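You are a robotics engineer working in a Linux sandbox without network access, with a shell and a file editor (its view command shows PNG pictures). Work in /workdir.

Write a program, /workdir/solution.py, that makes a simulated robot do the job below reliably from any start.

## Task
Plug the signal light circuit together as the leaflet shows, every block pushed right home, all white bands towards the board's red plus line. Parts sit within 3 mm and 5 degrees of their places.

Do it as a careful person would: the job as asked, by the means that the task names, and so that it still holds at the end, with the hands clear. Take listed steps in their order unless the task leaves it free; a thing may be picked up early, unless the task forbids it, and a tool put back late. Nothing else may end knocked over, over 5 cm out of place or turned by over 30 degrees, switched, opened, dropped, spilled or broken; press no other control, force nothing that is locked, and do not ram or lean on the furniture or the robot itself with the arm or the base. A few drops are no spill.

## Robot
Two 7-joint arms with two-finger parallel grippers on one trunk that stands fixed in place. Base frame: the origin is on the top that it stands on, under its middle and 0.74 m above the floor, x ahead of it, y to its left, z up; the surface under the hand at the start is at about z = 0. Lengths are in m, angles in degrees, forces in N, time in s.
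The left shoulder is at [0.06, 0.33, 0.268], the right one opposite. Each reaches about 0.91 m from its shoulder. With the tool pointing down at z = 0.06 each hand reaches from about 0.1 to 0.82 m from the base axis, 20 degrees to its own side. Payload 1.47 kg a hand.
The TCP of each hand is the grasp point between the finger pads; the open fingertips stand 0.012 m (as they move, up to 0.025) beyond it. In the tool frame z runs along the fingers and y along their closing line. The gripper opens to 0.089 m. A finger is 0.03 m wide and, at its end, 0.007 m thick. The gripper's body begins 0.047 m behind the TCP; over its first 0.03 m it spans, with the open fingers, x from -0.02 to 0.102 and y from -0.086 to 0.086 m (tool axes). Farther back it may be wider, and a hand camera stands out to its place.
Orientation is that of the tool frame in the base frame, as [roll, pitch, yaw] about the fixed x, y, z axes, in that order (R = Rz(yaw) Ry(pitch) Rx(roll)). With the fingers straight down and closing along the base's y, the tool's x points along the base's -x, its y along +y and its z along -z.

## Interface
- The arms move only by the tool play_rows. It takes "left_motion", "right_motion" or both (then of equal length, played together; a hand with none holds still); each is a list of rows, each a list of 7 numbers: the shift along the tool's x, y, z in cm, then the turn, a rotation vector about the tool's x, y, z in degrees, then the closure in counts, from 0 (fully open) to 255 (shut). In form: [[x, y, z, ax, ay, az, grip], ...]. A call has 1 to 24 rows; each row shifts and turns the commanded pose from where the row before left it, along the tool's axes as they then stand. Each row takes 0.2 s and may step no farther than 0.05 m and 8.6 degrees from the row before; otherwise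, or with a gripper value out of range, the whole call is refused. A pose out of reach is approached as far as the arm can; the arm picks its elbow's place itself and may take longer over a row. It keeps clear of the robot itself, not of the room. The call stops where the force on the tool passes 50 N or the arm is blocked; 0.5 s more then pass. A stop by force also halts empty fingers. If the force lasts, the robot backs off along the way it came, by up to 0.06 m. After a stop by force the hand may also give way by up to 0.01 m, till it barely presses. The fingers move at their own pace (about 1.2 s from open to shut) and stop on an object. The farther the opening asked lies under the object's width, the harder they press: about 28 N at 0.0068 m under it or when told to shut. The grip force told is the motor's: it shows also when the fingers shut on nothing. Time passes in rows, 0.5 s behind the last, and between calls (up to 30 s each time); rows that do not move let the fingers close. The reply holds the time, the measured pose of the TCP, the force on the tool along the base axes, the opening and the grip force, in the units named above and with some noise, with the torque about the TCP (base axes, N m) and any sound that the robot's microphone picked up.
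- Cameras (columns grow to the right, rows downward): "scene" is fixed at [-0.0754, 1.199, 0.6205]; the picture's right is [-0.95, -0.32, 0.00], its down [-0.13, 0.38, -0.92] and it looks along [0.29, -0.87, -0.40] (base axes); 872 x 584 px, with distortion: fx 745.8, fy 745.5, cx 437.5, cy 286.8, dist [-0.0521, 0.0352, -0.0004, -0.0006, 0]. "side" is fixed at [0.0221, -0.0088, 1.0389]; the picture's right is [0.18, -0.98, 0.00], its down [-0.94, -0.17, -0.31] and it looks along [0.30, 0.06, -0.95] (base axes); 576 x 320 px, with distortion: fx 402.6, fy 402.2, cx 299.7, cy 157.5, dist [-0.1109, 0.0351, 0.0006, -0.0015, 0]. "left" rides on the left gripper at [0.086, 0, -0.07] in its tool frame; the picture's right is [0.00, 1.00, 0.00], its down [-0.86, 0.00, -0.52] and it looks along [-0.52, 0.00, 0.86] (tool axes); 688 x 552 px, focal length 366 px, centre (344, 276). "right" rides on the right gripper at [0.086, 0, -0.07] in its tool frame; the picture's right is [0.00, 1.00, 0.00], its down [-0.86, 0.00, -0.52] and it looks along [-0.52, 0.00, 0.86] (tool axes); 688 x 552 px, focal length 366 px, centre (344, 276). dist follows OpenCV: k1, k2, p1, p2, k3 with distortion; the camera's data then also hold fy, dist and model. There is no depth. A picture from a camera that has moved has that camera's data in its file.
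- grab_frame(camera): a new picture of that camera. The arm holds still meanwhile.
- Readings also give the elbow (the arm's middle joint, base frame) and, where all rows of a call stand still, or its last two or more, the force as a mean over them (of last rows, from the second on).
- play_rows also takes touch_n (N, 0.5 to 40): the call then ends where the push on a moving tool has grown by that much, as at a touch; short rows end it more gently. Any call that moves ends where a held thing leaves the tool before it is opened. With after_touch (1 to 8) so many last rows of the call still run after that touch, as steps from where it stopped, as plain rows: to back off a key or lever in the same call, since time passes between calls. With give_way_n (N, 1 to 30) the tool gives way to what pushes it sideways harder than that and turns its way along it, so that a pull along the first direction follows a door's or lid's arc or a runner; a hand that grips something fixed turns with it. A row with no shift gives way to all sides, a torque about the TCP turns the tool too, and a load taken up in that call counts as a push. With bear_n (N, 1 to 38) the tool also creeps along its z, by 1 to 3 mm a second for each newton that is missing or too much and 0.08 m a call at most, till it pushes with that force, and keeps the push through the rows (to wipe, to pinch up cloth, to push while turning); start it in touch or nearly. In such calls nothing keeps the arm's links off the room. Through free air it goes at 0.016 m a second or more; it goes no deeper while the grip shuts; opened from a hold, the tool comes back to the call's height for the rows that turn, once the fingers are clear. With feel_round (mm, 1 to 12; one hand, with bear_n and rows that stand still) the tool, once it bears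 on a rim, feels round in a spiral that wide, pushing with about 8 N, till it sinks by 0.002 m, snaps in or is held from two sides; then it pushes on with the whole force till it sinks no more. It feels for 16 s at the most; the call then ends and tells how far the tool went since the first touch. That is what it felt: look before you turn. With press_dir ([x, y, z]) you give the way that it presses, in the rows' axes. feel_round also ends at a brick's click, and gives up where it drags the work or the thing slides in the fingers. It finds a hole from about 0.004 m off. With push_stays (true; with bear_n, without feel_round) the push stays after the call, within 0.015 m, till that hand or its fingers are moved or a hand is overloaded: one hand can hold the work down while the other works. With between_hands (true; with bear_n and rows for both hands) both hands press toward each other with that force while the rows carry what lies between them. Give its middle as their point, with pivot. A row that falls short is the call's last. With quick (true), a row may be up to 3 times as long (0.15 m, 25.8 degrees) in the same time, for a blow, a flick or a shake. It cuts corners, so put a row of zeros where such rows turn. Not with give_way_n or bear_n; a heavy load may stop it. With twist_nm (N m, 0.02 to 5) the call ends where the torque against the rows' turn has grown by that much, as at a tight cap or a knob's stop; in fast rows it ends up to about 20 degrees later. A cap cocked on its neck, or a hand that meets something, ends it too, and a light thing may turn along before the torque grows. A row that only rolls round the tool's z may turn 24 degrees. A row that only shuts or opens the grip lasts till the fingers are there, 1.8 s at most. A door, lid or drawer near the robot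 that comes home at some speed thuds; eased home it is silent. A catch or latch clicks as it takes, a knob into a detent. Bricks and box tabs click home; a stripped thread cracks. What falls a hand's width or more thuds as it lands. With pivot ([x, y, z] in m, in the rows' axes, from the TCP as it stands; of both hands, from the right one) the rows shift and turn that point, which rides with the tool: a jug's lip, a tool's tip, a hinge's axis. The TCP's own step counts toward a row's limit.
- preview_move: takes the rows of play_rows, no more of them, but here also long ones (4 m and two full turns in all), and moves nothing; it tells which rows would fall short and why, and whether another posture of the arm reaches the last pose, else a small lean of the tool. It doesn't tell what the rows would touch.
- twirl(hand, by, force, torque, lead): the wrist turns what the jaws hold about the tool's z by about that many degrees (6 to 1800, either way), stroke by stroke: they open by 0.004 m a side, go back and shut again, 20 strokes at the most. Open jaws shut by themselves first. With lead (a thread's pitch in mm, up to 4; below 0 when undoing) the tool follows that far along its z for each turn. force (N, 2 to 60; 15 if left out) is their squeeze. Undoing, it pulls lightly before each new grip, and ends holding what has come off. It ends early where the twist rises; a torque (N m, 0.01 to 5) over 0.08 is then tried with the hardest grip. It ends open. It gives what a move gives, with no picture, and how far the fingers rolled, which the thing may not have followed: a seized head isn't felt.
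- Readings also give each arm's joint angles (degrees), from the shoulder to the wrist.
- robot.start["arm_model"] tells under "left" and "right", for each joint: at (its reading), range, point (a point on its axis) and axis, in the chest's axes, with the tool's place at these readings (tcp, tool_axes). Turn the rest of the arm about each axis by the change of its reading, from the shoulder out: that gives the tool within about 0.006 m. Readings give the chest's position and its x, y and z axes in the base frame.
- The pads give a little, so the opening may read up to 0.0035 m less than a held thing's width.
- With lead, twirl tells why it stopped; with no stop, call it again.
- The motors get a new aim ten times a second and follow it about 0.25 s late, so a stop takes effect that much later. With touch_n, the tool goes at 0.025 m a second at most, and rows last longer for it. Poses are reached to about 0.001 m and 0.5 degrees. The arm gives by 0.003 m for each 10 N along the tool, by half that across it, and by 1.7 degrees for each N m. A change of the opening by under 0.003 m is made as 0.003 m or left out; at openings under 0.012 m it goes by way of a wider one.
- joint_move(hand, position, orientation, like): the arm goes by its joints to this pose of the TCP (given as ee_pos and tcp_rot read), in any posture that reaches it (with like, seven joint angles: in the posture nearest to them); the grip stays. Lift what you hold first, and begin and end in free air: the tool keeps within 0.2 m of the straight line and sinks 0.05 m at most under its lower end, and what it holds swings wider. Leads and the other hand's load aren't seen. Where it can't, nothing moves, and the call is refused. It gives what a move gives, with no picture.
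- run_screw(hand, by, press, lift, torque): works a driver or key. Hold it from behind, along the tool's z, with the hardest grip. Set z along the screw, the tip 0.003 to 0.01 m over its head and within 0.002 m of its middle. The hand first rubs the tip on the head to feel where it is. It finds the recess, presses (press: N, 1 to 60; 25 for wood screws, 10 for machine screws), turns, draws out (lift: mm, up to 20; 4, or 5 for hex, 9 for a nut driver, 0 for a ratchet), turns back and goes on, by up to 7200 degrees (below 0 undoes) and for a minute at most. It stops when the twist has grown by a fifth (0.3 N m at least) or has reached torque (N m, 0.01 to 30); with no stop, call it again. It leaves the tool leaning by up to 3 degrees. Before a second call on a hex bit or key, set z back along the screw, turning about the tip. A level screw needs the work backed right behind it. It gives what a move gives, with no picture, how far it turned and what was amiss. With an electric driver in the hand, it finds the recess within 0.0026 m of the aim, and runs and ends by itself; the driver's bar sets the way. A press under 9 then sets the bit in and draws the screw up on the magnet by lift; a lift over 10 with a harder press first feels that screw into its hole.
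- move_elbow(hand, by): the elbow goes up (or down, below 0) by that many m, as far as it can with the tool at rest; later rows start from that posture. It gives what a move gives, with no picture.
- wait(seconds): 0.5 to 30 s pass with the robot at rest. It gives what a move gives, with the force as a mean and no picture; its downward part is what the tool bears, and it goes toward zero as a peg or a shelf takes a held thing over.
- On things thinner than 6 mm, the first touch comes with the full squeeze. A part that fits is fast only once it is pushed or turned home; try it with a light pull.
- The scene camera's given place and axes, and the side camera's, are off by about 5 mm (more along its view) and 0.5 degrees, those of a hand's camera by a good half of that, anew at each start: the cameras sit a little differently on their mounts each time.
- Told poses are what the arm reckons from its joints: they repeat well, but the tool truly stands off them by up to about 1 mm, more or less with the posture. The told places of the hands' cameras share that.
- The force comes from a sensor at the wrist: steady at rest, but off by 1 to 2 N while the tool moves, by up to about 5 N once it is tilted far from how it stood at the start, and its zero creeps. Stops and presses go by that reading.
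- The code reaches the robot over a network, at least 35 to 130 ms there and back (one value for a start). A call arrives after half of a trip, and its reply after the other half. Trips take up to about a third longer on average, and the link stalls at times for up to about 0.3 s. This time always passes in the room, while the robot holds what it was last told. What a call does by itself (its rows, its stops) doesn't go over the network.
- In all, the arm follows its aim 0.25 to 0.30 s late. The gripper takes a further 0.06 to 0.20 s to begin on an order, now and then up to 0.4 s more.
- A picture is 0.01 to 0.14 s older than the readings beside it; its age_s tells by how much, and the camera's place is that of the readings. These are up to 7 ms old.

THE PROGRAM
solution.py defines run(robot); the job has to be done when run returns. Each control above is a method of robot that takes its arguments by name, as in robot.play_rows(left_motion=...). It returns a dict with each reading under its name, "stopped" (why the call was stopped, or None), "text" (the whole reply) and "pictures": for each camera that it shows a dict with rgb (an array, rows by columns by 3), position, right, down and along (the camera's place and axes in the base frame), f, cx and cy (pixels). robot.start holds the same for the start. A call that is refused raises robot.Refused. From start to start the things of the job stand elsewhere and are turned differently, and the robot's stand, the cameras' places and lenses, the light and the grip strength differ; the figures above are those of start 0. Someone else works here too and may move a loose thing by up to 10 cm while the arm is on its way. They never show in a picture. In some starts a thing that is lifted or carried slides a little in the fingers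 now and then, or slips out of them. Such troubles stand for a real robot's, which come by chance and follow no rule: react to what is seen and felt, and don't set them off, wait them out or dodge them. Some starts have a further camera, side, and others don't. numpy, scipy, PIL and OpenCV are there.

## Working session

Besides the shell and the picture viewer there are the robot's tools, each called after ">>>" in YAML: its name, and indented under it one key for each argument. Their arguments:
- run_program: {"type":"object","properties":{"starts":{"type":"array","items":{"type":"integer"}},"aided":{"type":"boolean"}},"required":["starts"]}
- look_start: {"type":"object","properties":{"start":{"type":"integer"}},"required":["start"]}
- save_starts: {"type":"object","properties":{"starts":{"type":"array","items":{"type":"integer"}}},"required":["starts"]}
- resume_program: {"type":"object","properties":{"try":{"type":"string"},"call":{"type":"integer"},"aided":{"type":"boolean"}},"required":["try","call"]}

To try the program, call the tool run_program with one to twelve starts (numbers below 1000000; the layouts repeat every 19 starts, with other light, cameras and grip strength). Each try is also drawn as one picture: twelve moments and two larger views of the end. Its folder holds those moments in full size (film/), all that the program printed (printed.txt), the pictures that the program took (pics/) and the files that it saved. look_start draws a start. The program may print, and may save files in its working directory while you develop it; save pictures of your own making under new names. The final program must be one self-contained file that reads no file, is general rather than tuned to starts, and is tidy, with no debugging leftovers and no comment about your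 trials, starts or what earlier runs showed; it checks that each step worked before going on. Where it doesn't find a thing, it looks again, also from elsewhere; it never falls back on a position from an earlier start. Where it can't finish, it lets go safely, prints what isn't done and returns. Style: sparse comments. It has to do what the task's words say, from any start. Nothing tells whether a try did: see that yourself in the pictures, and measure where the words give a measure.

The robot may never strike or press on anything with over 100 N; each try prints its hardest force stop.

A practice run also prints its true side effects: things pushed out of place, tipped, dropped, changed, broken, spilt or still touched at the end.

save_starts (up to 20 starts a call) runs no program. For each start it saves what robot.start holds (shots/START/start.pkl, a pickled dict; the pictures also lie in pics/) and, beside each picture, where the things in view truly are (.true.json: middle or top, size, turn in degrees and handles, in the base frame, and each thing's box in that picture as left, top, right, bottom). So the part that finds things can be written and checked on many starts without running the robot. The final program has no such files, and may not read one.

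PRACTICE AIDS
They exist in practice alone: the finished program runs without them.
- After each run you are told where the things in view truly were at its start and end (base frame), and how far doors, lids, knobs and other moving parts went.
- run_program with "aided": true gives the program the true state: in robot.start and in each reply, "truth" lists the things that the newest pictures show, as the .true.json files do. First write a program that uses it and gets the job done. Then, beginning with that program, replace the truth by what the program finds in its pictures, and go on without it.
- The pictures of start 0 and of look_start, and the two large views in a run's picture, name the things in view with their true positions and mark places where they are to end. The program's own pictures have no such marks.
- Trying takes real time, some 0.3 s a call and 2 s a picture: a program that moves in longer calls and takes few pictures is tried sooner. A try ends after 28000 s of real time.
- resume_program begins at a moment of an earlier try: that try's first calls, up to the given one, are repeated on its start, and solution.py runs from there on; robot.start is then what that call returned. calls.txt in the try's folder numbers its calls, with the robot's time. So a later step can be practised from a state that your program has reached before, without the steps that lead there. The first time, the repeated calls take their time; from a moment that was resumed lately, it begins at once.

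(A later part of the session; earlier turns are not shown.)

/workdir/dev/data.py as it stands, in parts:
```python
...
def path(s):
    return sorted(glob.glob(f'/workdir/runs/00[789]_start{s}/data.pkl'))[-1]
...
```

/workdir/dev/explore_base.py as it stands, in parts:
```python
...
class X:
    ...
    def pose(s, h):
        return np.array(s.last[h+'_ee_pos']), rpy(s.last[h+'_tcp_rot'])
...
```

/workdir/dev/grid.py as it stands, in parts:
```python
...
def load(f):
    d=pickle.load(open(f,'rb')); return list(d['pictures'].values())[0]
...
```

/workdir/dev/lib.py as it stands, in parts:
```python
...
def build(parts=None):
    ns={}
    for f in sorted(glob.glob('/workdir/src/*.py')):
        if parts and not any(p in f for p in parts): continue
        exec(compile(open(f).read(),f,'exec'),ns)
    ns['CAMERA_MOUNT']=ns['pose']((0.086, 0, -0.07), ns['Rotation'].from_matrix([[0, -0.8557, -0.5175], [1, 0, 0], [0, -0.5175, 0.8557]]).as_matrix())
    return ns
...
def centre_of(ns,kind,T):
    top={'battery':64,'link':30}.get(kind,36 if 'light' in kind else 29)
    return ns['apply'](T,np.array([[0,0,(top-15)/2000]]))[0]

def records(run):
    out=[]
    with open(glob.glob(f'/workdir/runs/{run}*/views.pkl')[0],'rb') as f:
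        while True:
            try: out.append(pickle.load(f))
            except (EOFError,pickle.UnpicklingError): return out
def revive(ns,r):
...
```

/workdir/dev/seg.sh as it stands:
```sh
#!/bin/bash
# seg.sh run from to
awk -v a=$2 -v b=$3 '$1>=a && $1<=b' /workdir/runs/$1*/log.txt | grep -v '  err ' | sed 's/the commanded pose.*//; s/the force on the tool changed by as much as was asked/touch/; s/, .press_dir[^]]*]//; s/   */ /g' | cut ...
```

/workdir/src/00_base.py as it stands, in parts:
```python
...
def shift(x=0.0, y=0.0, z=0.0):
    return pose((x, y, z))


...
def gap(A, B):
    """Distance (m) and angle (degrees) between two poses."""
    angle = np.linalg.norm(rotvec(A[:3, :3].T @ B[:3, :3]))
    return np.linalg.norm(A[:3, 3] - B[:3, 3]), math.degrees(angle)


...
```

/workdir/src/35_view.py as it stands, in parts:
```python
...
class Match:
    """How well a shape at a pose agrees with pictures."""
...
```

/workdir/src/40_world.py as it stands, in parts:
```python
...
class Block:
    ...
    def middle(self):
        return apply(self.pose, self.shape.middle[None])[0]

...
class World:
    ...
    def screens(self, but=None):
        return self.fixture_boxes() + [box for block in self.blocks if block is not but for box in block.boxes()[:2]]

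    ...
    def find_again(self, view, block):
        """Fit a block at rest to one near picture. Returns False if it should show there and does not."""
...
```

View /tmp/m.png

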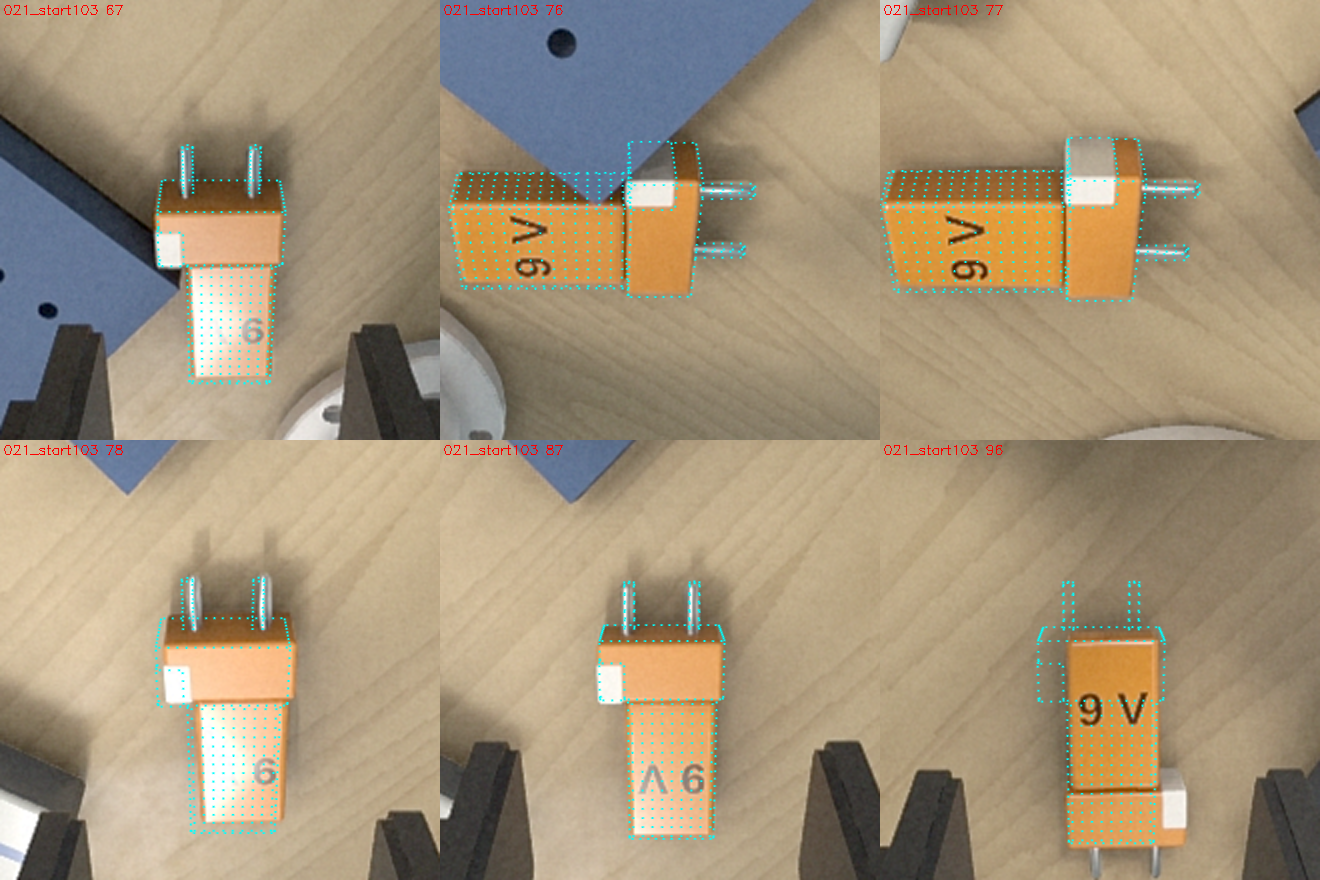

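```bash
cd /workdir && W=150 dev/seg.sh 021_start105 200 212; W=150 dev/seg.sh 021_start106 354 368; cat > dev/t_again.py <<'EOF'
import sys,os; sys.path.insert(0,'/workdir/dev')
from lib import *
np.set_printoptions(linewidth=200,precision=1,suppress=True)
ns=build(); globals().update(ns)
if not os.path.exists('/tmp/againset.pkl') or 'new' in sys.argv:
    out=[]
    for d in sorted(glob.glob('/workdir/runs/0[1-9]*_start*')):
        n=os.path.basename(d)
        if n<'018' or not os.path.exists(d+'/views.pkl'): continue
        R=records(n+'/../'+n[:-1]+'['+n[-1]+']/../'+n) if 0 else []
        with open(d+'/views.pkl','rb') as f:
            while True:
                try: R.append(pickle.load(f))
                except (EOFError,pickle.UnpicklingError): break
        for l in open(d+'/log.txt'):
            p=l.split()
            if len(p)>3 and p[2]=='again':
                kind=l.split(' again ')[1].split(' ',1)[1].split(' True')[0].split(' False')[0]
                out.append((n,kind,' True ' in l,R[int(p[3])]))
    pickle.dump(out,open('/tmp/againset.pkl','wb')); print(len(out)); sys.exit()
S=pickle.load(open('/tmp/againset.pkl','rb'))[int(sys.argv[1])::2]
E=[];F=[];G=[]
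for n,kind,ok,r in S:
    v,w,arms=revive(ns,r); bs=[b for b in w.blocks if b.kind==kind and not b.slot]
    if not bs: continue
    b=min(bs,key=lambda b:np.linalg.norm(b.middle[:2]-v.arm.pose[:2,3])); T=b.pose
    res=w.find_again(v,b); m=Match(b.shape,[v],b.pose,w.screens(b)); d=gap(T,b.pose)
    e=np.zeros(3)
    if r['truth']:
        c=centre_of(ns,kind,b.pose); t=min((t for t in r['truth'] if t['name']==kind+' block'),key=lambda t:np.linalg.norm(t['centre']-c),default=None)
        if t: e=1000*(c-t['centre']); E.append(e)
    if not res or not ok or d[0]>0.003 or np.abs(e[:2]).max()>1.6: print(n,r['i'],r['tag'],kind,'was',ok,'now',res,'moved %.1f %.0f'%(1000*d[0],d[1]),e,'e%.2f b%.2f m%.2f'%(m.edges,m.body,m.mark))
    # the block is not there: 45 mm off
    if len(F)<60:
        P=b.pose; b.pose=shift(0.03,0.035)@P if len(F)%2 else shift(-0.035,0.02)@P
        F.append(w.find_again(v,b) and Match(b.shape,[v],b.pose,w.screens(b)).shown>0.5)
        if F[-1]: print('FALSE',n,r['i'],kind,gap(b.pose,P))
print('rms',np.sqrt((np.array(E)**2).mean(0)).round(2).tolist(),len(E),'false',sum(F))
EOF
export OMP_NUM_THREADS=1; python3 dev/t_again.py new; python3 dev/t_again.py 0 > /tmp/a.txt & python3 dev/t_again.py 1 > /tmp/b.txt; wait; cat /tmp/a.txt /tmp/b.txt
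```

```text
 200 335.4 rows left 1 [0. 0. 0. 0. 0. 0.] 255 {} -> [0.1666, -0.1072, 0.0281] [0.1, -0.6, 0.6] 0.036 
 201 337.6 rows left 8 [ -0. 0. -10.89 0. 0. 0. ] 255 {} -> [0.1658, -0.1073, 0.1365] [0.3, -0.6, -0.1] 0.036 
 201 337.6 hand_over left 
 202 338.7 rows right 1 [0. 0. 0. 0. 0. 0.] 160 {} -> [0.3867, -0.0269, 0.1254] [0.5, 0.4, -0.1] 0.0328 
 203 340.9 joint right [ 0.412 -0.199 0.214] [ 27 -24 -6 145 -2 50 43] off 1.0 0.0328 
 204 340.9 REFUSED joint_move it found no way there; nothing moved
 205 343.1 joint right [ 0.385 -0.193 0.303] [ 27 -41 -5 146 0 56 44] off 1.0 0.0328 
 206 343.1 REFUSED joint_move it found no way there; nothing moved
 207 343.1 REFUSED joint_move it found no way there; nothing moved
 208 344.6 joint right [ 0.322 -0.132 0.304] [ 36 -42 -5 144 9 64 50] off 3.0 0.0328 
 209 346.4 joint right [0.142 0.079 0.656] [ 54 -48 19 131 34 13 83] off 2.0 0.0328 
 210 348.0 joint right [ 0.234 -0.023 0.677] [ 48 -49 7 115 4 48 44] off 1.0 0.0328 
 211 353.4 joint left [0.32 0. 0.244] [ 46 -27 -5 152 57 37 89] off 0.0 0.036 
 212 355.2 joint right [ 0.215 -0.007 0.332] [ 52 -41 4 143 18 59 9] off 1.0 0.0328 
 354 573.1 flip battery 0.168
 354 573.1 again 70 battery True [ 0. -0.1 -0.5 -0.3 -0. -0. ] e0.55 b0.93 m0.62 s1.00
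 355 576.6 rows left 3 [-1.67 0.01 6.44 -0.09 -0. 0.33] 117 {'touch_n': 6} -> [0.1748, -0.2417, 0.0592] [-0.3, 0.2, 0.3] 0.0479 
 356 578.6 rows left 3 [-0. -0. 3. 0. 0. 0.] 117 {'touch_n': 6} -> [0.1683, -0.2384, 0.0303] [-0.4, 0.0, 0.0] 0.0479 
 357 580.0 rows left 1 [0. 0. 0. 0. 0. 0.] 255 {} -> [0.1679, -0.2381, 0.0305] [-0.3, 0.3, 0.4] 0.0361 
 358 582.3 rows left 8 [ 2.91 0. -10.84 0. 0. 0. ] 255 {} -> [0.1688, -0.2387, 0.1432] [-0.2, -0.2, -0.1] 0.0361 
 358 582.3 hand_over left 
 359 583.4 rows right 1 [0. 0. 0. 0. 0. 0.] 160 {} -> [0.2508, -0.0644, 0.8241] [1.2, 0.4, -0.8] 0.0328 
 360 589.0 joint left [0.32 0.008 0.24 ] [ 47 -25 -4 147 31 41 112] off 2.0 0.0361 
 360 589.0 TROUBLE hand_over the right arm found no way to the other hand
 360 589.0 recover
 361 590.3 hand_over left 
 362 591.2 rows right 1 [0. 0. 0. 0. 0. 0.] 160 {} -> [0.2508, -0.0644, 0.8241] [1.1, 0.3, -0.9] 0.0328 
 363 592.4 joint left [0.3 0.013 0.257] [ 52 -34 -10 156 49 36 97] off 0.0 0.0361 
 364 594.6 joint right [0.158 0.015 0.384] [ 54 -33 11 124 15 78 48] off 1.0 0.0328 
 365 595.7 joint right [ 0.221 -0.042 0.414] [ 55 -30 1 115 5 90 52] off 2.0 0.0328 
 366 597.1 joint right [ 0.3 -0.052 0.33 ] [ 41 -38 -4 142 24 59 29] off 1.0 0.0328 
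431
FALSE 018_start3 14 green light (np.float64(0.04031128874149277), 0.0)
FALSE 018_start4 48 green button (np.float64(1.9788441244212793e-05), 0.11565827980802455)
FALSE 018_start7 17 resistor (np.float64(7.993093306893085e-06), 0.02137487072179397)
018_start7 42 drag resistor was True now True moved 3.9 0 [-0.1  0.8 -0.5] e0.49 b0.95 m0.54
018_start8 77 put_down battery was True now True moved 1.1 2 [-1.1  2.8  2.7] e0.46 b0.92 m0.84
FALSE 019_start1 14 green light (np.float64(0.00010267541558549737), 0.5216891170021605)
019_start1 22 hover green button was True now True moved 0.7 1 [ 0.3 -1.8 -0.5] e0.58 b0.81 m0.65
FALSE 019_start1 36 resistor (np.float64(0.0012437494503507334), 0.9517015222615918)
FALSE 019_start1 56 yellow button (np.float64(0.04031128874149277), 0.0)
FALSE 019_start10 14 green light (np.float64(0.007762768938664263), 0.11085373048208372)
FALSE 019_start10 26 resistor (np.float64(5.538018067409516e-05), 0.4904334807021053)
FALSE 019_start10 32 yellow light (np.float64(0.0460977222864644), 0.0)
FALSE 019_start10 46 yellow button (np.float64(0.04031128874149278), 0.0)
FALSE 019_start10 52 fuse (np.float64(0.004263820993084382), 1.4219760555623993)
FALSE 019_start11 14 green light (np.float64(0.04609772228646442), 0.0)
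FALSE 019_start11 52 yellow button (np.float64(0.04031128874149272), 0.0)
019_start5 30 drag red light was True now True moved 4.4 4 [ 0.1 -0.3 -0.5] e0.57 b0.91 m0.91
019_start6 20 hover green button was True now True moved 1.9 1 [-2.1  0.  -0. ] e0.56 b0.82 m0.91
020_start14 60 drag battery was True now True moved 3.8 0 [-0.1  0.3  0.5] e0.53 b0.91 m0.91
020_start16 20 hover green button was True now True moved 1.4 0 [-1.7 -1.  -0. ] e0.41 b0.87 m0.94
020_start16 48 hover resistor was False now True moved 0.9 0 [ 0.1 -0.2 -0.5] e0.54 b0.95 m0.22
020_start17 24 drag red light was True now True moved 4.1 1 [-0.2  0.1 -0.5] e0.58 b0.94 m0.94
020_start18 40 drag resistor was True now True moved 3.8 0 [ 0.8  0.4 -0.5] e0.63 b0.99 m0.51
021_start103 67 hover battery was False now False moved 0.0 0 [0. 0. 0.] e0.44 b0.50 m0.12
021_start104 57 drag yellow button was True now True moved 3.6 3 [0. 0. 0.] e0.57 b0.89 m0.83
rms [0.56, 0.53, 0.44] 137 false 13
FALSE 018_start3 17 resistor (np.float64(0.001297932248618192), 1.7939429358272474)
FALSE 018_start4 27 green light (np.float64(8.29739163929527e-05), 1.1637005829721532)
018_start4 37 hover green button was False now True moved 0.7 0 [-0.  -0.2 -0.5] e0.58 b0.36 m0.78
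FALSE 018_start4 55 red light (np.float64(0.0025151288261992715), 6.632730536022824)
FALSE 018_start4 99 yellow button (np.float64(0.00959168167489023), 2.7793602575659997)
FALSE 018_start7 30 red light (np.float64(0.04609772228646446), 0.0)
FALSE 018_start7 35 red button (np.float64(0.040311288741492785), 0.0)
018_start7 59 hover battery was False now True moved 0.9 0 [ 0.9  0.4 -0.5] e0.60 b0.32 m0.94
FALSE 018_start7 59 battery (np.float64(0.01442207743701466), 179.81915248005413)
FALSE 018_start8 14 green light (np.float64(0.0011272997666320166), 2.127803923945577)
FALSE 018_start8 36 resistor (np.float64(0.001775534027370335), 1.6067153865872663)
FALSE 018_start8 42 yellow light (np.float64(0.046097722286464436), 0.0)
018_start8 46 drag resistor was True now True moved 3.4 1 [-0.   1.4 -0.5] e0.56 b0.99 m0.49
FALSE 019_start1 17 resistor (np.float64(0.04609772228646446), 0.0)
FALSE 019_start1 29 red light (np.float64(5.2925458431144995e-06), 0.1156837711037352)
FALSE 019_start10 17 resistor (np.float64(0.05889733398407534), 0.0619167575140673)
FALSE 019_start10 49 link (np.float64(0.0060247932730912645), 1.2078616120084928)
FALSE 019_start10 57 battery (np.float64(3.5977435306495465e-05), 0.040353185755836476)
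FALSE 019_start11 17 resistor (np.float64(0.04609772228646444), 0.0)
FALSE 019_start11 23 red light (np.float64(9.724089748608463e-06), 0.08801368553688725)
FALSE 019_start11 55 link (np.float64(6.650972643009739e-05), 0.11434517380305521)
FALSE 019_start11 61 battery (np.float64(0.046097722286464436), 0.0)
019_start6 23 hover red light was True now True moved 1.6 1 [-2.   0.8 -0.5] e0.63 b0.86 m0.86
020_start18 49 drag yellow button was True now True moved 4.5 1 [ 0.3  0.8 -0.5] e0.58 b0.80 m0.84
021_start102 40 drag resistor was True now True moved 4.9 0 [0. 0. 0.] e0.52 b0.96 m0.58
021_start103 78 hover battery was False now False moved 0.0 0 [0. 0. 0.] e0.15 b0.42 m0.01
021_start103 96 hover battery was False now False moved 0.0 0 [0. 0. 0.] e0.15 b0.69 m0.99
021_start104 28 drag red light was True now True moved 3.5 1 [0. 0. 0.] e0.57 b0.91 m0.91
rms [0.54, 0.54, 0.49] 137 false 19
```

```bash
cd /workdir && ls && wc -l src/*.py && cat dev/build.sh
```

```text
dev
pics
runs
shots
solution.py
src
start0
  101 src/00_base.py
  230 src/10_arm.py
  208 src/20_motion.py
  156 src/30_shapes.py
  204 src/35_view.py
  337 src/40_world.py
  225 src/50_grips.py
  353 src/60_job.py
 1814 total
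#!/bin/bash
# build.sh [dev]
cd /workdir; cat src/*.py > solution.py
if [ "$1" = dev ]; then cat dev/hook.py >> solution.py; fi
python3 -c "import ast;ast.parse(open('/workdir/solution.py').read())" && (python3 -m pyflakes solution.py 2>/dev/null; true)
```

```bash
cd /workdir && cat src/00_base.py src/10_arm.py src/20_motion.py
```

```text
"""Plugs the signal light circuit together.

Blocks that stand in a rack are taken from above. Blocks that lie on their side are
taken by their ends and passed to the other hand, which then holds them upright.
"""
import itertools
import math
from collections import namedtuple

import cv2
import numpy as np
from scipy.optimize import least_squares
from scipy.spatial.transform import Rotation

HANDS = ("left", "right")
OTHER = {"left": "right", "right": "left"}
SIDE = {"left": 1.0, "right": -1.0}
MM = 0.001


# ---------------------------------------------------------------- poses

def unit(v):
    v = np.asarray(v, float)
    return v / np.linalg.norm(v, axis=-1, keepdims=True)


def pose(position=(0, 0, 0), axes=None):
    T = np.eye(4)
    T[:3, 3] = position
    if axes is not None:
        T[:3, :3] = axes
    return T


def shift(x=0.0, y=0.0, z=0.0):
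    return pose((x, y, z))


def turn(axis, degrees):
    return pose(axes=Rotation.from_euler(axis, degrees, degrees=True).as_matrix())


def flat_pose(x, y, z, yaw):
    return shift(x, y, z) @ turn("z", yaw)


def twist(v):
    """Poses from rows of a shift (m) and a rotation vector (rad)."""
    v = np.asarray(v, float)
    T = np.zeros(v.shape[:-1] + (4, 4))
    T[..., :3, :3] = Rotation.from_rotvec(v[..., 3:]).as_matrix()
    T[..., :3, 3] = v[..., :3]
    T[..., 3, 3] = 1
    return T


def inverse(T):
    return np.linalg.inv(T)


def apply(T, points):
    return points @ np.swapaxes(T[..., :3, :3], -1, -2) + T[..., None, :3, 3]


def rotvec(R):
    return Rotation.from_matrix(R).as_rotvec()


def gap(A, B):
    """Distance (m) and angle (degrees) between two poses."""
    angle = np.linalg.norm(rotvec(A[:3, :3].T @ B[:3, :3]))
    return np.linalg.norm(A[:3, 3] - B[:3, 3]), math.degrees(angle)


def grid(*axes):
    return np.stack(np.meshgrid(*axes, indexing="ij"), -1).reshape(-1, len(axes))


class Box:
    def __init__(self, frame, low, high):
        low, high = np.asarray(low, float), np.asarray(high, float)
        self.frame = frame @ pose((low + high) / 2)
        self.half = (high - low) / 2

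    def distance(self, points):
        d = np.abs((points - self.frame[:3, 3]) @ self.frame[:3, :3]) - self.half
        return np.linalg.norm(np.maximum(d, 0), axis=-1) + np.minimum(d.max(-1), 0)

    def moved(self, T):
        return Box(T @ self.frame, -self.half, self.half)

    def corners(self):
        return apply(self.frame, grid(*[(-h, h) for h in self.half]))

    def skin(self, step):
        points = grid(*[np.linspace(-h, h, max(2, int(2 * h / step) + 2)) for h in self.half])
        return apply(self.frame, points[(np.abs(points) > self.half - 1e-9).any(1)])


TOOL_DOWN = pose(axes=np.diag([-1.0, 1.0, -1.0]))


# ---------------------------------------------------------------- the arms

FULL_WIDTH = 0.088

# Walls and shelf, each as near as the robot may stand to them.
ROOM = [Box(pose(), (-1, -1, -0.1), (1, 1, 0)),
        Box(pose(), (0.63, -1, 0), (1, 1, 1)),
        Box(pose(), (-1, -1, 0), (1, -0.60, 1)),
        Box(pose(), (0.34, -1, 0.605), (1, 1, 1))]
STAND = [Box(pose(), (-0.05, -0.05, 0), (0.05, 0.05, 0.05)),
         Box(pose(), (-0.12, -0.028, 0.05), (0.076, 0.028, 0.109)),
         Box(shift(z=0.1) @ turn("y", -15), (-0.02, -0.02, 0), (0.02, 0.02, 0.8)),
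         Box(pose(), (-0.3, -0.06, 0.8), (0.09, 0.06, 1.2))]
FEET = [Box(flat_pose(0.06, side * 0.33, 0, yaw), (-r, -0.42 * r, 0), (r, 0.42 * r, high))
        for side in (-1, 1) for yaw in (0, 45, 90, 135) for r, high in ((0.064, 0.012), (0.047, 0.2))]


class Trouble(Exception):
    """A step did not work, and things may no longer be where they were."""


class NoWay(Trouble):
    """A step cannot go on as planned, but nothing has been disturbed."""


def tip_depth(width):
    """How far the fingertips stand beyond the TCP; the fingers swing on 55 mm links."""
    return math.sqrt(0.055 ** 2 - (width / 2 - 0.009) ** 2) - 0.030


def gripper_boxes(width):
    w, tip = width / 2, tip_depth(width)
    boxes = []
    for half_turn in (0, 180):
        F = turn("z", half_turn)
        boxes += [Box(F, (-0.0155, w, tip - 0.041), (0.0155, w + 0.007, tip)),
                  Box(F, (-0.009, w, tip - 0.045), (0.009, w + 0.0115, tip - 0.007)),
                  Box(F, (-0.016, w + 0.003, tip - 0.075), (0.016, w + 0.021, tip - 0.035)),
                  Box(F, (-0.008, w, tip - 0.075), (0.008, w + 0.033, tip - 0.045)),
                  Box(F, (-0.008, w, tip - 0.100), (0.008, 0.057 + 0.7 * w, tip - 0.060))]
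    return boxes + [Box(pose(), (-0.029, -0.055, -0.09), (0.029, 0.055, -0.045)),
                    Box(pose(), (-0.037, -0.052, -0.16), (0.037, 0.052, -0.09)),
                    Box(pose(), (-0.059, -0.017, -0.12), (-0.03, 0.017, -0.08)),
                    Box(pose(), (0.03, -0.006, -0.125), (0.09, 0.006, -0.085)),
                    Box(pose(), (0.08, -0.013, -0.098), (0.113, 0.013, -0.064))]


def gripper_balls(width):
    w, tip = width / 2, tip_depth(width)
    balls = [(0.097, 0, -0.081, 0.020), (0.062, 0, -0.105, 0.016), (-0.043, 0, -0.1, 0.027),
             (0, 0, -0.165, 0.050)]
    for s in (-1, 1):
        balls += [(s * 0.008, t * (w + 0.005), tip - z, 0.010) for t in (-1, 1) for z in (0.008, 0.026)]
        balls += [(0, s * (w + 0.012), tip - 0.045, 0.017), (0, s * (0.043 + 0.7 * w), tip - 0.075, 0.017),
                  (0, s * 0.027, -0.072, 0.033), (0, s * 0.018, -0.122, 0.040)]
    return np.array(balls)


class Arm:
    """Kinematics, bulk and present state of one arm."""

    def __init__(self, name, start):
        model, chest = start["arm_model"][name], np.array(start["chest position"])
        self.name = name
        self.zero = np.radians(model["at"])
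        self.limits = np.radians(model["range"])
        self.points, self.axes = np.array(model["point"]) + chest, unit(model["axis"])
        self.home = pose(np.array(model["tcp"]) + chest,
                         Rotation.from_matrix(np.array(model["tool_axes"]).T).as_matrix())
        self.skew = np.cross(np.eye(3), self.axes[:, None])
        self.links, self.balls = self.bulk()
        self.camera_error, self.gains = pose(), np.ones(3)
        self.closure = 0
        self.block = self.grip = self.hold = None
        self.read(start)
        self.aim = self.pose
        camera = start["pictures"][name]
        axes = Rotation.from_matrix(np.array([camera[key] for key in ("right", "down", "along")]).T).as_matrix()
        self.mount = inverse(self.pose) @ pose(camera["position"], axes)

    def read(self, reply):
        def get(key):
            return np.array(reply[f"{self.name}_{key}"], float)
        self.pose = pose(get("ee_pos"), Rotation.from_euler("xyz", get("tcp_rot"), degrees=True).as_matrix())
        self.q = np.radians(get("joint angles"))
        self.width = float(get("gripper_width"))

    @property
    def load(self):
        """Balls in the tool's frame that cover the block in the hand."""
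        return None if self.block is None else self.block.balls(self.hold)

    def held_boxes(self):
        return [] if self.block is None else [box.moved(self.pose @ self.hold) for box in self.block.shape.boxes]

    def bulk(self):
        """Balls that cover the links, placed as the arm stands at the start."""
        shoulder, elbow, wrist, flange = self.points[[1, 3, 4, 6]]
        a2, a4, a6 = self.axes[[1, 3, 5]] * SIDE[self.name] * np.array([[-1], [1], [1]])
        up, along = unit(self.points[2] - shoulder), self.home[:3, 2]
        fore = self.axes[4] * np.sign(self.axes[4] @ (wrist - elbow))
        knee, knuckle = wrist - fore * ((wrist - elbow) @ fore), flange - 0.097 * along
        rows = [(0, shoulder - (0, 0, h), r) for h, r in ((0.245, 0.073), (0.205, 0.073), (0.17, 0.072), (0.135, 0.065),
                                                          (0.10, 0.058), (0.065, 0.060), (0.03, 0.066), (0, 0.068))]
        rows += [(1, shoulder, 0.050), (1, shoulder + 0.05 * a2, 0.046)]
        rows += [(2, shoulder + a * a2 + b * up, 0.047)
                 for a, b in ((0.095, 0), (0.095, 0.06), (0.09, 0.12), (0.04, 0.125), (0, 0.135), (0, 0.19))]
        rows += [(3, (elbow + shoulder + 0.19 * up) / 2, 0.046), (3, elbow, 0.050)]
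        rows += [(4, elbow + 0.07 * a4, 0.048)]
        rows += [(4, knee + a * a4 + b * fore, 0.047) for a, b in ((0.07, 0.03), (0.04, 0.08), (0, 0.12), (0, 0.17))]
        rows += [(5, wrist + a * a6 - b * fore, 0.041) for a, b in ((0.025, 0.115), (0.05, 0.06), (0.05, 0), (0, 0))]
        rows += [(6, (wrist + knuckle) / 2, 0.043), (6, knuckle, 0.043), (6, knuckle + 0.045 * along, 0.042)]
        return np.array([r[0] for r in rows]), np.array([[*r[1], r[2]] for r in rows])

    def frames(self, Q):
        angle = (Q - self.zero)[..., None, None]
        joint = np.tile(np.eye(4), Q.shape + (1, 1))
        joint[..., :3, :3] += np.sin(angle) * self.skew + (1 - np.cos(angle)) * (self.skew @ self.skew)
        joint[..., :3, 3] = self.points - np.einsum("njab,jb->nja", joint[..., :3, :3], self.points)
        frames = np.tile(np.eye(4), (len(Q), 8, 1, 1))
        for j in range(7):
            frames[:, j + 1] = frames[:, j] @ joint[:, j]
        return frames

    def tool(self, Q):
        return self.frames(Q)[:, 7] @ self.home

    def solve(self, goal, seeds, steps=40):
        """Joint angles near the seeds that reach the goal, and which of them do."""
        Q, margin = seeds.copy(), np.radians([8, 8, 8, 3, 8, 8, 7])
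        low, high = self.limits[:, 0] + margin, self.limits[:, 1] - margin
        free = np.ones(Q.shape)
        for _ in range(steps):
            F = self.frames(Q)
            T = F[:, 7] @ self.home
            error = np.hstack([goal[..., :3, 3] - T[:, :3, 3],
                               0.3 * rotvec(goal[..., :3, :3] @ T[:, :3, :3].transpose(0, 2, 1))])
            done = np.abs(error).max(1) < 1e-4
            if done.all():
                break
            axes = np.einsum("njab,jb->nja", F[:, :7, :3, :3], self.axes)
            points = np.einsum("njab,jb->nja", F[:, :7, :3, :3], self.points) + F[:, :7, :3, 3]
            J = np.concatenate([np.cross(axes, T[:, None, :3, 3] - points), 0.3 * axes], 2)
            Jf = J * free[..., None]
            step = (Jf @ np.linalg.solve(J.transpose(0, 2, 1) @ Jf + 2e-4 * np.eye(6), error[..., None]))[..., 0]
            Q += step * np.minimum(1, 0.4 / (np.abs(step).max(1, keepdims=True) + 1e-9))
            free = np.where((Q < low) | (Q > high), 0.02, 1.0)
            Q = np.clip(Q, low, high)
        return Q, done

    def within(self, Q):
        return np.clip(Q, self.limits[:, 0] + 0.15, self.limits[:, 1] - 0.15)

    def leg(self, q):
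        """As much of the straight joint move to q as keeps the tool near a straight line."""
        t = np.linspace(0, 1, 15)[:, None]
        for share in (1, 0.6, 0.45, 0.3):
            end = q if share == 1 else self.q + share * (q - self.q)
            tips = self.tool(self.q + t * (end - self.q))[:, :3, 3]
            bow = np.linalg.norm(tips - tips[0] - t * (tips[-1] - tips[0]), axis=1).max()
            if bow < 0.15 and tips[:, 2].min() > min(tips[0, 2], tips[-1, 2]) - 0.035:
                break
        return end

    def seeds(self, goal):
        wrist = goal[:3, 3] - 0.25 * goal[:3, 2] - self.points[0]
        heading = math.atan2(wrist[1], wrist[0]) * self.axes[0, 2]
        rows = [(heading - swing, 0.0, swing, 2.3, roll, bend, spin)
                for swing in (0, -0.45, 0.45, -0.9, 0.9)
                for roll, bend in ((0, 1.0), (1.2, 0.9), (-1.2, 0.9))
                for spin in (-2.2, 0, 2.2)]
        return np.vstack([rows, self.q])

    def steady(self, Q):
        """Which postures have the wrist ahead of the shoulder; others may not be taken up as asked."""
        F = self.frames(Q)
        wrist = apply(F[:, 5], self.points[None, 4])[:, 0] - self.points[0]
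        ahead = F[:, 1, :3, :3] @ np.cross(self.axes[1], (0, 0, 1))
        return (wrist * ahead).sum(1) > 0.06

    def strain(self, Q):
        """How far postures are from an easy one, with the elbow up and every joint well inside its range."""
        room = np.minimum(Q - self.limits[:, 0], self.limits[:, 1] - Q)
        return (0.5 * Q[:, 2] ** 2 + 0.15 * Q[:, 4] ** 2 + 0.2 * Q[:, 1] ** 2
                + 3 * (np.maximum(0, 0.4 - room) ** 2).sum(1) + 4 * np.maximum(0, 0.45 - Q[:, 5]) ** 2)

    def body(self, Q, width=None, load=None):
        """Centres (per posture) and radii of all balls, and the link that each belongs to."""
        F = self.frames(Q)
        hand = gripper_balls(self.width if width is None else width)
        if load is not None:
            hand = np.vstack([hand, load])
        arm = apply(F[:, self.links], self.balls[:, None, :3])[:, :, 0]
        return (np.concatenate([arm, apply(F[:, 7] @ self.home, hand[:, :3])], 1),
                np.r_[self.balls[:, 3], hand[:, 3]], np.r_[self.links, np.full(len(hand), 7)])

    def clearance(self, Q, boxes, other=None, width=None, load=None, fingers=True):
        """The least gap of each posture to the boxes, to the other arm's balls and to the arm itself."""
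        centres, radii, links = self.body(Q, width, load)
        bulky = (links >= 2) & (fingers | (radii > 0.018))
        least = np.min([(box.distance(centres[:, bulky]) - radii[bulky]).min(1) for box in boxes], 0)
        if other is not None:
            least = np.minimum(least, ball_gap(centres[:, links >= 2], radii[links >= 2], other[0], other[1]))
        for outer, inner in ((links >= 5, links <= 2), (links == 7, links == 4)):
            own = ball_gap(centres[:, outer], radii[outer], centres[:, inner], radii[inner])
            least = np.minimum(least, own)
        return least


def box_gaps(tools, parts, boxes):
    """For each tool pose, the gap from each of the tool's parts to the nearest box, by separating axes."""
    halves, sizes = np.array([box.half for box in boxes])[:, None], np.array([part.half for part in parts])
    relative = inverse(np.array([box.frame for box in boxes])) @ tools[:, None]
    R, centres = relative[..., :3, :3], apply(relative, np.array([part.frame[:3, 3] for part in parts]))
    theirs = np.abs(centres) - halves - sizes @ np.abs(R).swapaxes(-1, -2)
    ours = np.abs(centres @ R) - sizes - halves @ np.abs(R)
    return np.maximum(theirs, ours).max(-1).min(1)


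def gripper_gap(tools, width, boxes):
    """The gripper's least gap to the boxes, with a further margin round all but the fingers."""
    margins = np.array([0, 0, 2, 2, 2] * 2 + [5] * 5) * MM
    return (box_gaps(tools, gripper_boxes(width), boxes) - margins).min(1)


def ball_gap(a, ra, b, rb):
    square = (a ** 2).sum(-1)[:, :, None] + (b ** 2).sum(-1)[:, None] - 2 * a @ b.transpose(0, 2, 1)
    return (np.sqrt(np.maximum(square, 0)) - ra[:, None] - rb).min((1, 2))


# ---------------------------------------------------------------- moving

FOLDED = np.array([0, -0.6, 0, 2.45, 0, 1.25, 0])
# Hands travel above all that may stand on the table, wherever it has got to.
CLUTTER = Box(pose(), (-1, -1, 0), (1, 1, 0.074))
TRAVEL_HEIGHT = 0.098
Way = namedtuple("Way", "cost poses postures")


class Mover:
    """Moves the arms clear of the room, of each other and of the boxes that obstacles() gives."""

    def __init__(self, robot, obstacles):
        self.robot, self.obstacles = robot, obstacles
        self.arms = {name: Arm(name, robot.start) for name in HANDS}
        self.random = np.random.default_rng(0)
        self.text = ""

    def other(self, arm):
        return self.arms[OTHER[arm.name]]

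    def note(self, reply):
        self.text = reply["text"]
        for arm in self.arms.values():
            arm.read(reply)
        return reply["stopped"]

    def rest(self):
        self.note(self.robot.wait(seconds=0.5))

    def play(self, arm, rows, **options):
        rows = [[float(v) for v in row] + [arm.closure] for row in rows]
        return self.note(self.robot.play_rows(**{arm.name + "_motion": rows}, **options))

    def set_width(self, arm, width):
        arm.closure = 255 if width <= 0 else int(np.clip(round((0.0893 - width) / 0.000352), 0, 255))
        self.play(arm, [np.zeros(6)])

    def slide(self, arm, goal, step=0.03, **options):
        """Go straight to the goal. Returns whether the tool got there."""
        begin = arm.aim
        distance, angle = gap(begin, goal)
        count = max(1, math.ceil(distance / step), math.ceil(angle / 8))
        move, spin = (goal[:3, 3] - begin[:3, 3]) / count, rotvec(begin[:3, :3].T @ goal[:3, :3]) / count
        rows = [np.r_[100 * move @ begin[:3, :3] @ Rotation.from_rotvec(spin * k).as_matrix(), np.degrees(spin)]
                for k in range(count)]
        stopped = None
        while rows and not stopped:
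            stopped, rows = self.play(arm, rows[:24], **options), rows[24:]
        if stopped and "row's line" in stopped and distance > 0:
            way = unit(move)
            arm.aim = pose(begin[:3, 3] + way * ((arm.pose[:3, 3] - begin[:3, 3]) @ way), goal[:3, :3])
        elif stopped or "short by" in self.text:
            arm.aim = arm.pose
        else:
            arm.aim = goal
        return arm.aim is goal

    def must_slide(self, arm, goal, step=0.03, **options):
        if self.slide(arm, goal, step, **options):
            return
        if "short by" in self.text:
            raise NoWay(f"the {arm.name} hand's goal is out of reach")
        raise Trouble(f"the {arm.name} hand met something")

    def rise(self, arm, goal, **options):
        """Go up to the goal; where the robot's own foot is in the way, up and away from it."""
        if not self.slide(arm, goal, 0.015, **options) and "robot's body" in self.text:
            foot = min((each.points[0] for each in self.arms.values()), key=lambda p: abs(p[1] - goal[1, 3]))
            self.slide(arm, pose(0.04 * unit((goal[:3, 3] - foot) * (1, 1, 0))) @ goal, 0.01, touch_n=10)
        return arm.pose[2, 3] > goal[2, 3] - 0.01

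    def bulk_of(self, arm):
        return arm.body(arm.q[None], load=arm.load)

    def foot_of(self, arm):
        return arm.balls[None, arm.links == 0, :3], arm.balls[arm.links == 0, 3]

    def boxes(self):
        return ROOM + STAND + self.obstacles()

    def postures(self, arm, goal, boxes, other=None, width=None, load=None, least=0.008):
        """Postures that reach the goal clear of everything, best first, with their costs."""
        Q, done = arm.solve(goal, arm.seeds(goal))
        Q = Q[done]
        if not len(Q):
            return Q, np.zeros(0)
        clear = arm.clearance(Q, boxes, other, width, load)
        cost = arm.strain(Q) + 30 * np.maximum(0, 0.035 - clear) + 0.03 * np.abs(Q - arm.q).max(1)
        order = [i for i in np.argsort(cost) if clear[i] > least]
        return Q[order], cost[order]

    def reach(self, arm, poses, width, load=None):
        """The cost and postures of the easiest way to slide through these poses, or None."""
        boxes, foot = self.boxes(), self.foot_of(self.other(arm))
        Q, cost = self.postures(arm, poses[0], boxes, foot, width, load)
        chain, cost = [Q[:8]], cost[:8]
        for goal in poses[1:]:
            if np.isfinite(cost).any():
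                Q, done = arm.solve(goal, chain[-1])
                done &= arm.clearance(Q, boxes, foot, width, fingers=False) > 0.004
                done &= np.abs(Q - chain[-1]).max(1) < 0.7
                chain, cost = chain + [Q], np.where(done, cost + 0.6 / len(poses[1:]) * arm.strain(Q), np.inf)
        if np.isfinite(cost).any():
            return Way(cost.min(), poses, [Q[cost.argmin()] for Q in chain])
        return None

    def route(self, arm, goal):
        """Postures between which straight joint moves are free, or None."""
        boxes, other = self.boxes() + [CLUTTER], self.bulk_of(self.other(arm))

        def clear(Q):
            return arm.clearance(Q, boxes, other, load=arm.load)

        def free(a, b):
            Q = np.linspace(a, b, int(np.abs(b - a).max() / 0.05) + 3)
            gaps = clear(Q)
            run = np.r_[0, np.cumsum(np.linalg.norm(np.diff(arm.tool(Q)[:, :3, 3], axis=0), axis=1))]
            need = np.minimum(0.018, np.minimum(gaps[0] + 0.1 * run, gaps[-1] + 0.1 * (run[-1] - run)) - 0.003)
            return bool((gaps > need).all())

        if free(arm.q, goal):
            return [goal]
        ends = np.array([arm.q, goal])
        raised, done = arm.solve(shift(z=0.07) @ arm.tool(ends), ends)
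        mix = self.random.random((150, 1))
        vias = ends[0] + mix * (ends[1] - ends[0])
        vias[:, 1:6] += self.random.random((150, 1)) * (FOLDED - vias)[:, 1:6]
        vias += self.random.normal(size=vias.shape) * np.linspace(0.05, 0.5, 150)[:, None]
        vias = arm.within(vias)
        vias = np.vstack([raised[done & (clear(raised) > 0.003)], vias[arm.steady(vias) & (clear(vias) > 0.03)]])
        length = np.linalg.norm(vias[:, None] - ends, axis=2).sum(1)
        first, last = [], []
        for via in vias[np.argsort(length)][:70]:
            out, back = free(arm.q, via), free(via, goal)
            if out and back:
                return [via, goal]
            first += [via] * out
            last += [via] * back
        pairs = sorted(itertools.product(first, last), key=lambda p: np.abs(p[0] - p[1]).sum())
        return next(([a, b, goal] for a, b in pairs[:100] if free(a, b)), None)

    def travel(self, arm, goal, q):
        """Go by the joints to a pose in free air. Returns whether there was a way."""
        way = self.route(arm, q)
        for _ in range(10):
            if way is None:
                break
            end = arm.leg(way[0])
            arrived = end is q
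            if not self.swing(arm, goal if arrived else arm.tool(end[None])[0], end):
                break
            if arrived:
                return True
            if np.abs(arm.q - end).max() > 0.06:
                way = self.route(arm, q)
            elif end is way[0]:
                way = way[1:]
        return False

    def swing(self, arm, goal, q):
        try:
            stopped = self.note(self.robot.joint_move(
                hand=arm.name, position=goal[:3, 3].tolist(), like=np.degrees(q).tolist(),
                orientation=Rotation.from_matrix(goal[:3, :3]).as_euler("xyz", degrees=True).tolist()))
        except self.robot.Refused:
            return False
        arm.aim = arm.pose if stopped else goal
        if stopped:
            raise Trouble(f"the {arm.name} arm was stopped on its way")
        return True

    def make_room(self, arm, Q, wanted=0.05):
        """Fold the other arm back, by as little as will do, out of the way of these postures."""
        other = self.other(arm)
        centres, radii, links = arm.body(np.array(Q), load=arm.load)
        centres, radii = centres[:, links > 0].reshape(1, -1, 3), np.tile(radii[links > 0], len(Q))

        def room(P):
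            theirs, sizes, parts = other.body(P, load=other.load)
            return ball_gap(theirs[:, parts > 1], sizes[parts > 1], centres, radii)

        if room(other.q[None])[0] > wanted:
            return
        rests = np.radians(self.random.uniform((-90, -50, -10, 35, -5, 40, 0), (50, -5, 10, 150, 5, 115, 0), (900, 7)))
        rests[:, 6] = other.q[6]
        rests = other.within(rests[other.steady(rests)])
        boxes = self.boxes() + [CLUTTER.moved(shift(z=0.08))]
        rests = rests[other.clearance(rests, boxes, self.bulk_of(arm), load=other.load) > 0.03]
        cost = np.linalg.norm(rests - other.q, axis=1) + 60 * np.maximum(0, wanted + 0.04 - room(rests))
        for q in rests[np.argsort(cost)[:4]]:
            if self.travel(other, other.tool(q[None])[0], q):
                return

    def visit(self, arm, goal, q=None, then=()):
        """Travel to the goal, with the other arm clear of it and of the postures that follow."""
        options = [] if q is None else [q]
        options += list(self.postures(arm, goal, self.boxes(), self.foot_of(self.other(arm)), load=arm.load)[0][:3])
        for q in options:
            self.make_room(arm, [q, *then])
            if self.travel(arm, goal, q):
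                return
            self.make_room(arm, np.linspace(arm.q, q, 5), 0.08)
            if self.travel(arm, goal, q):
                return
        raise NoWay(f"the {arm.name} arm found no way")
```

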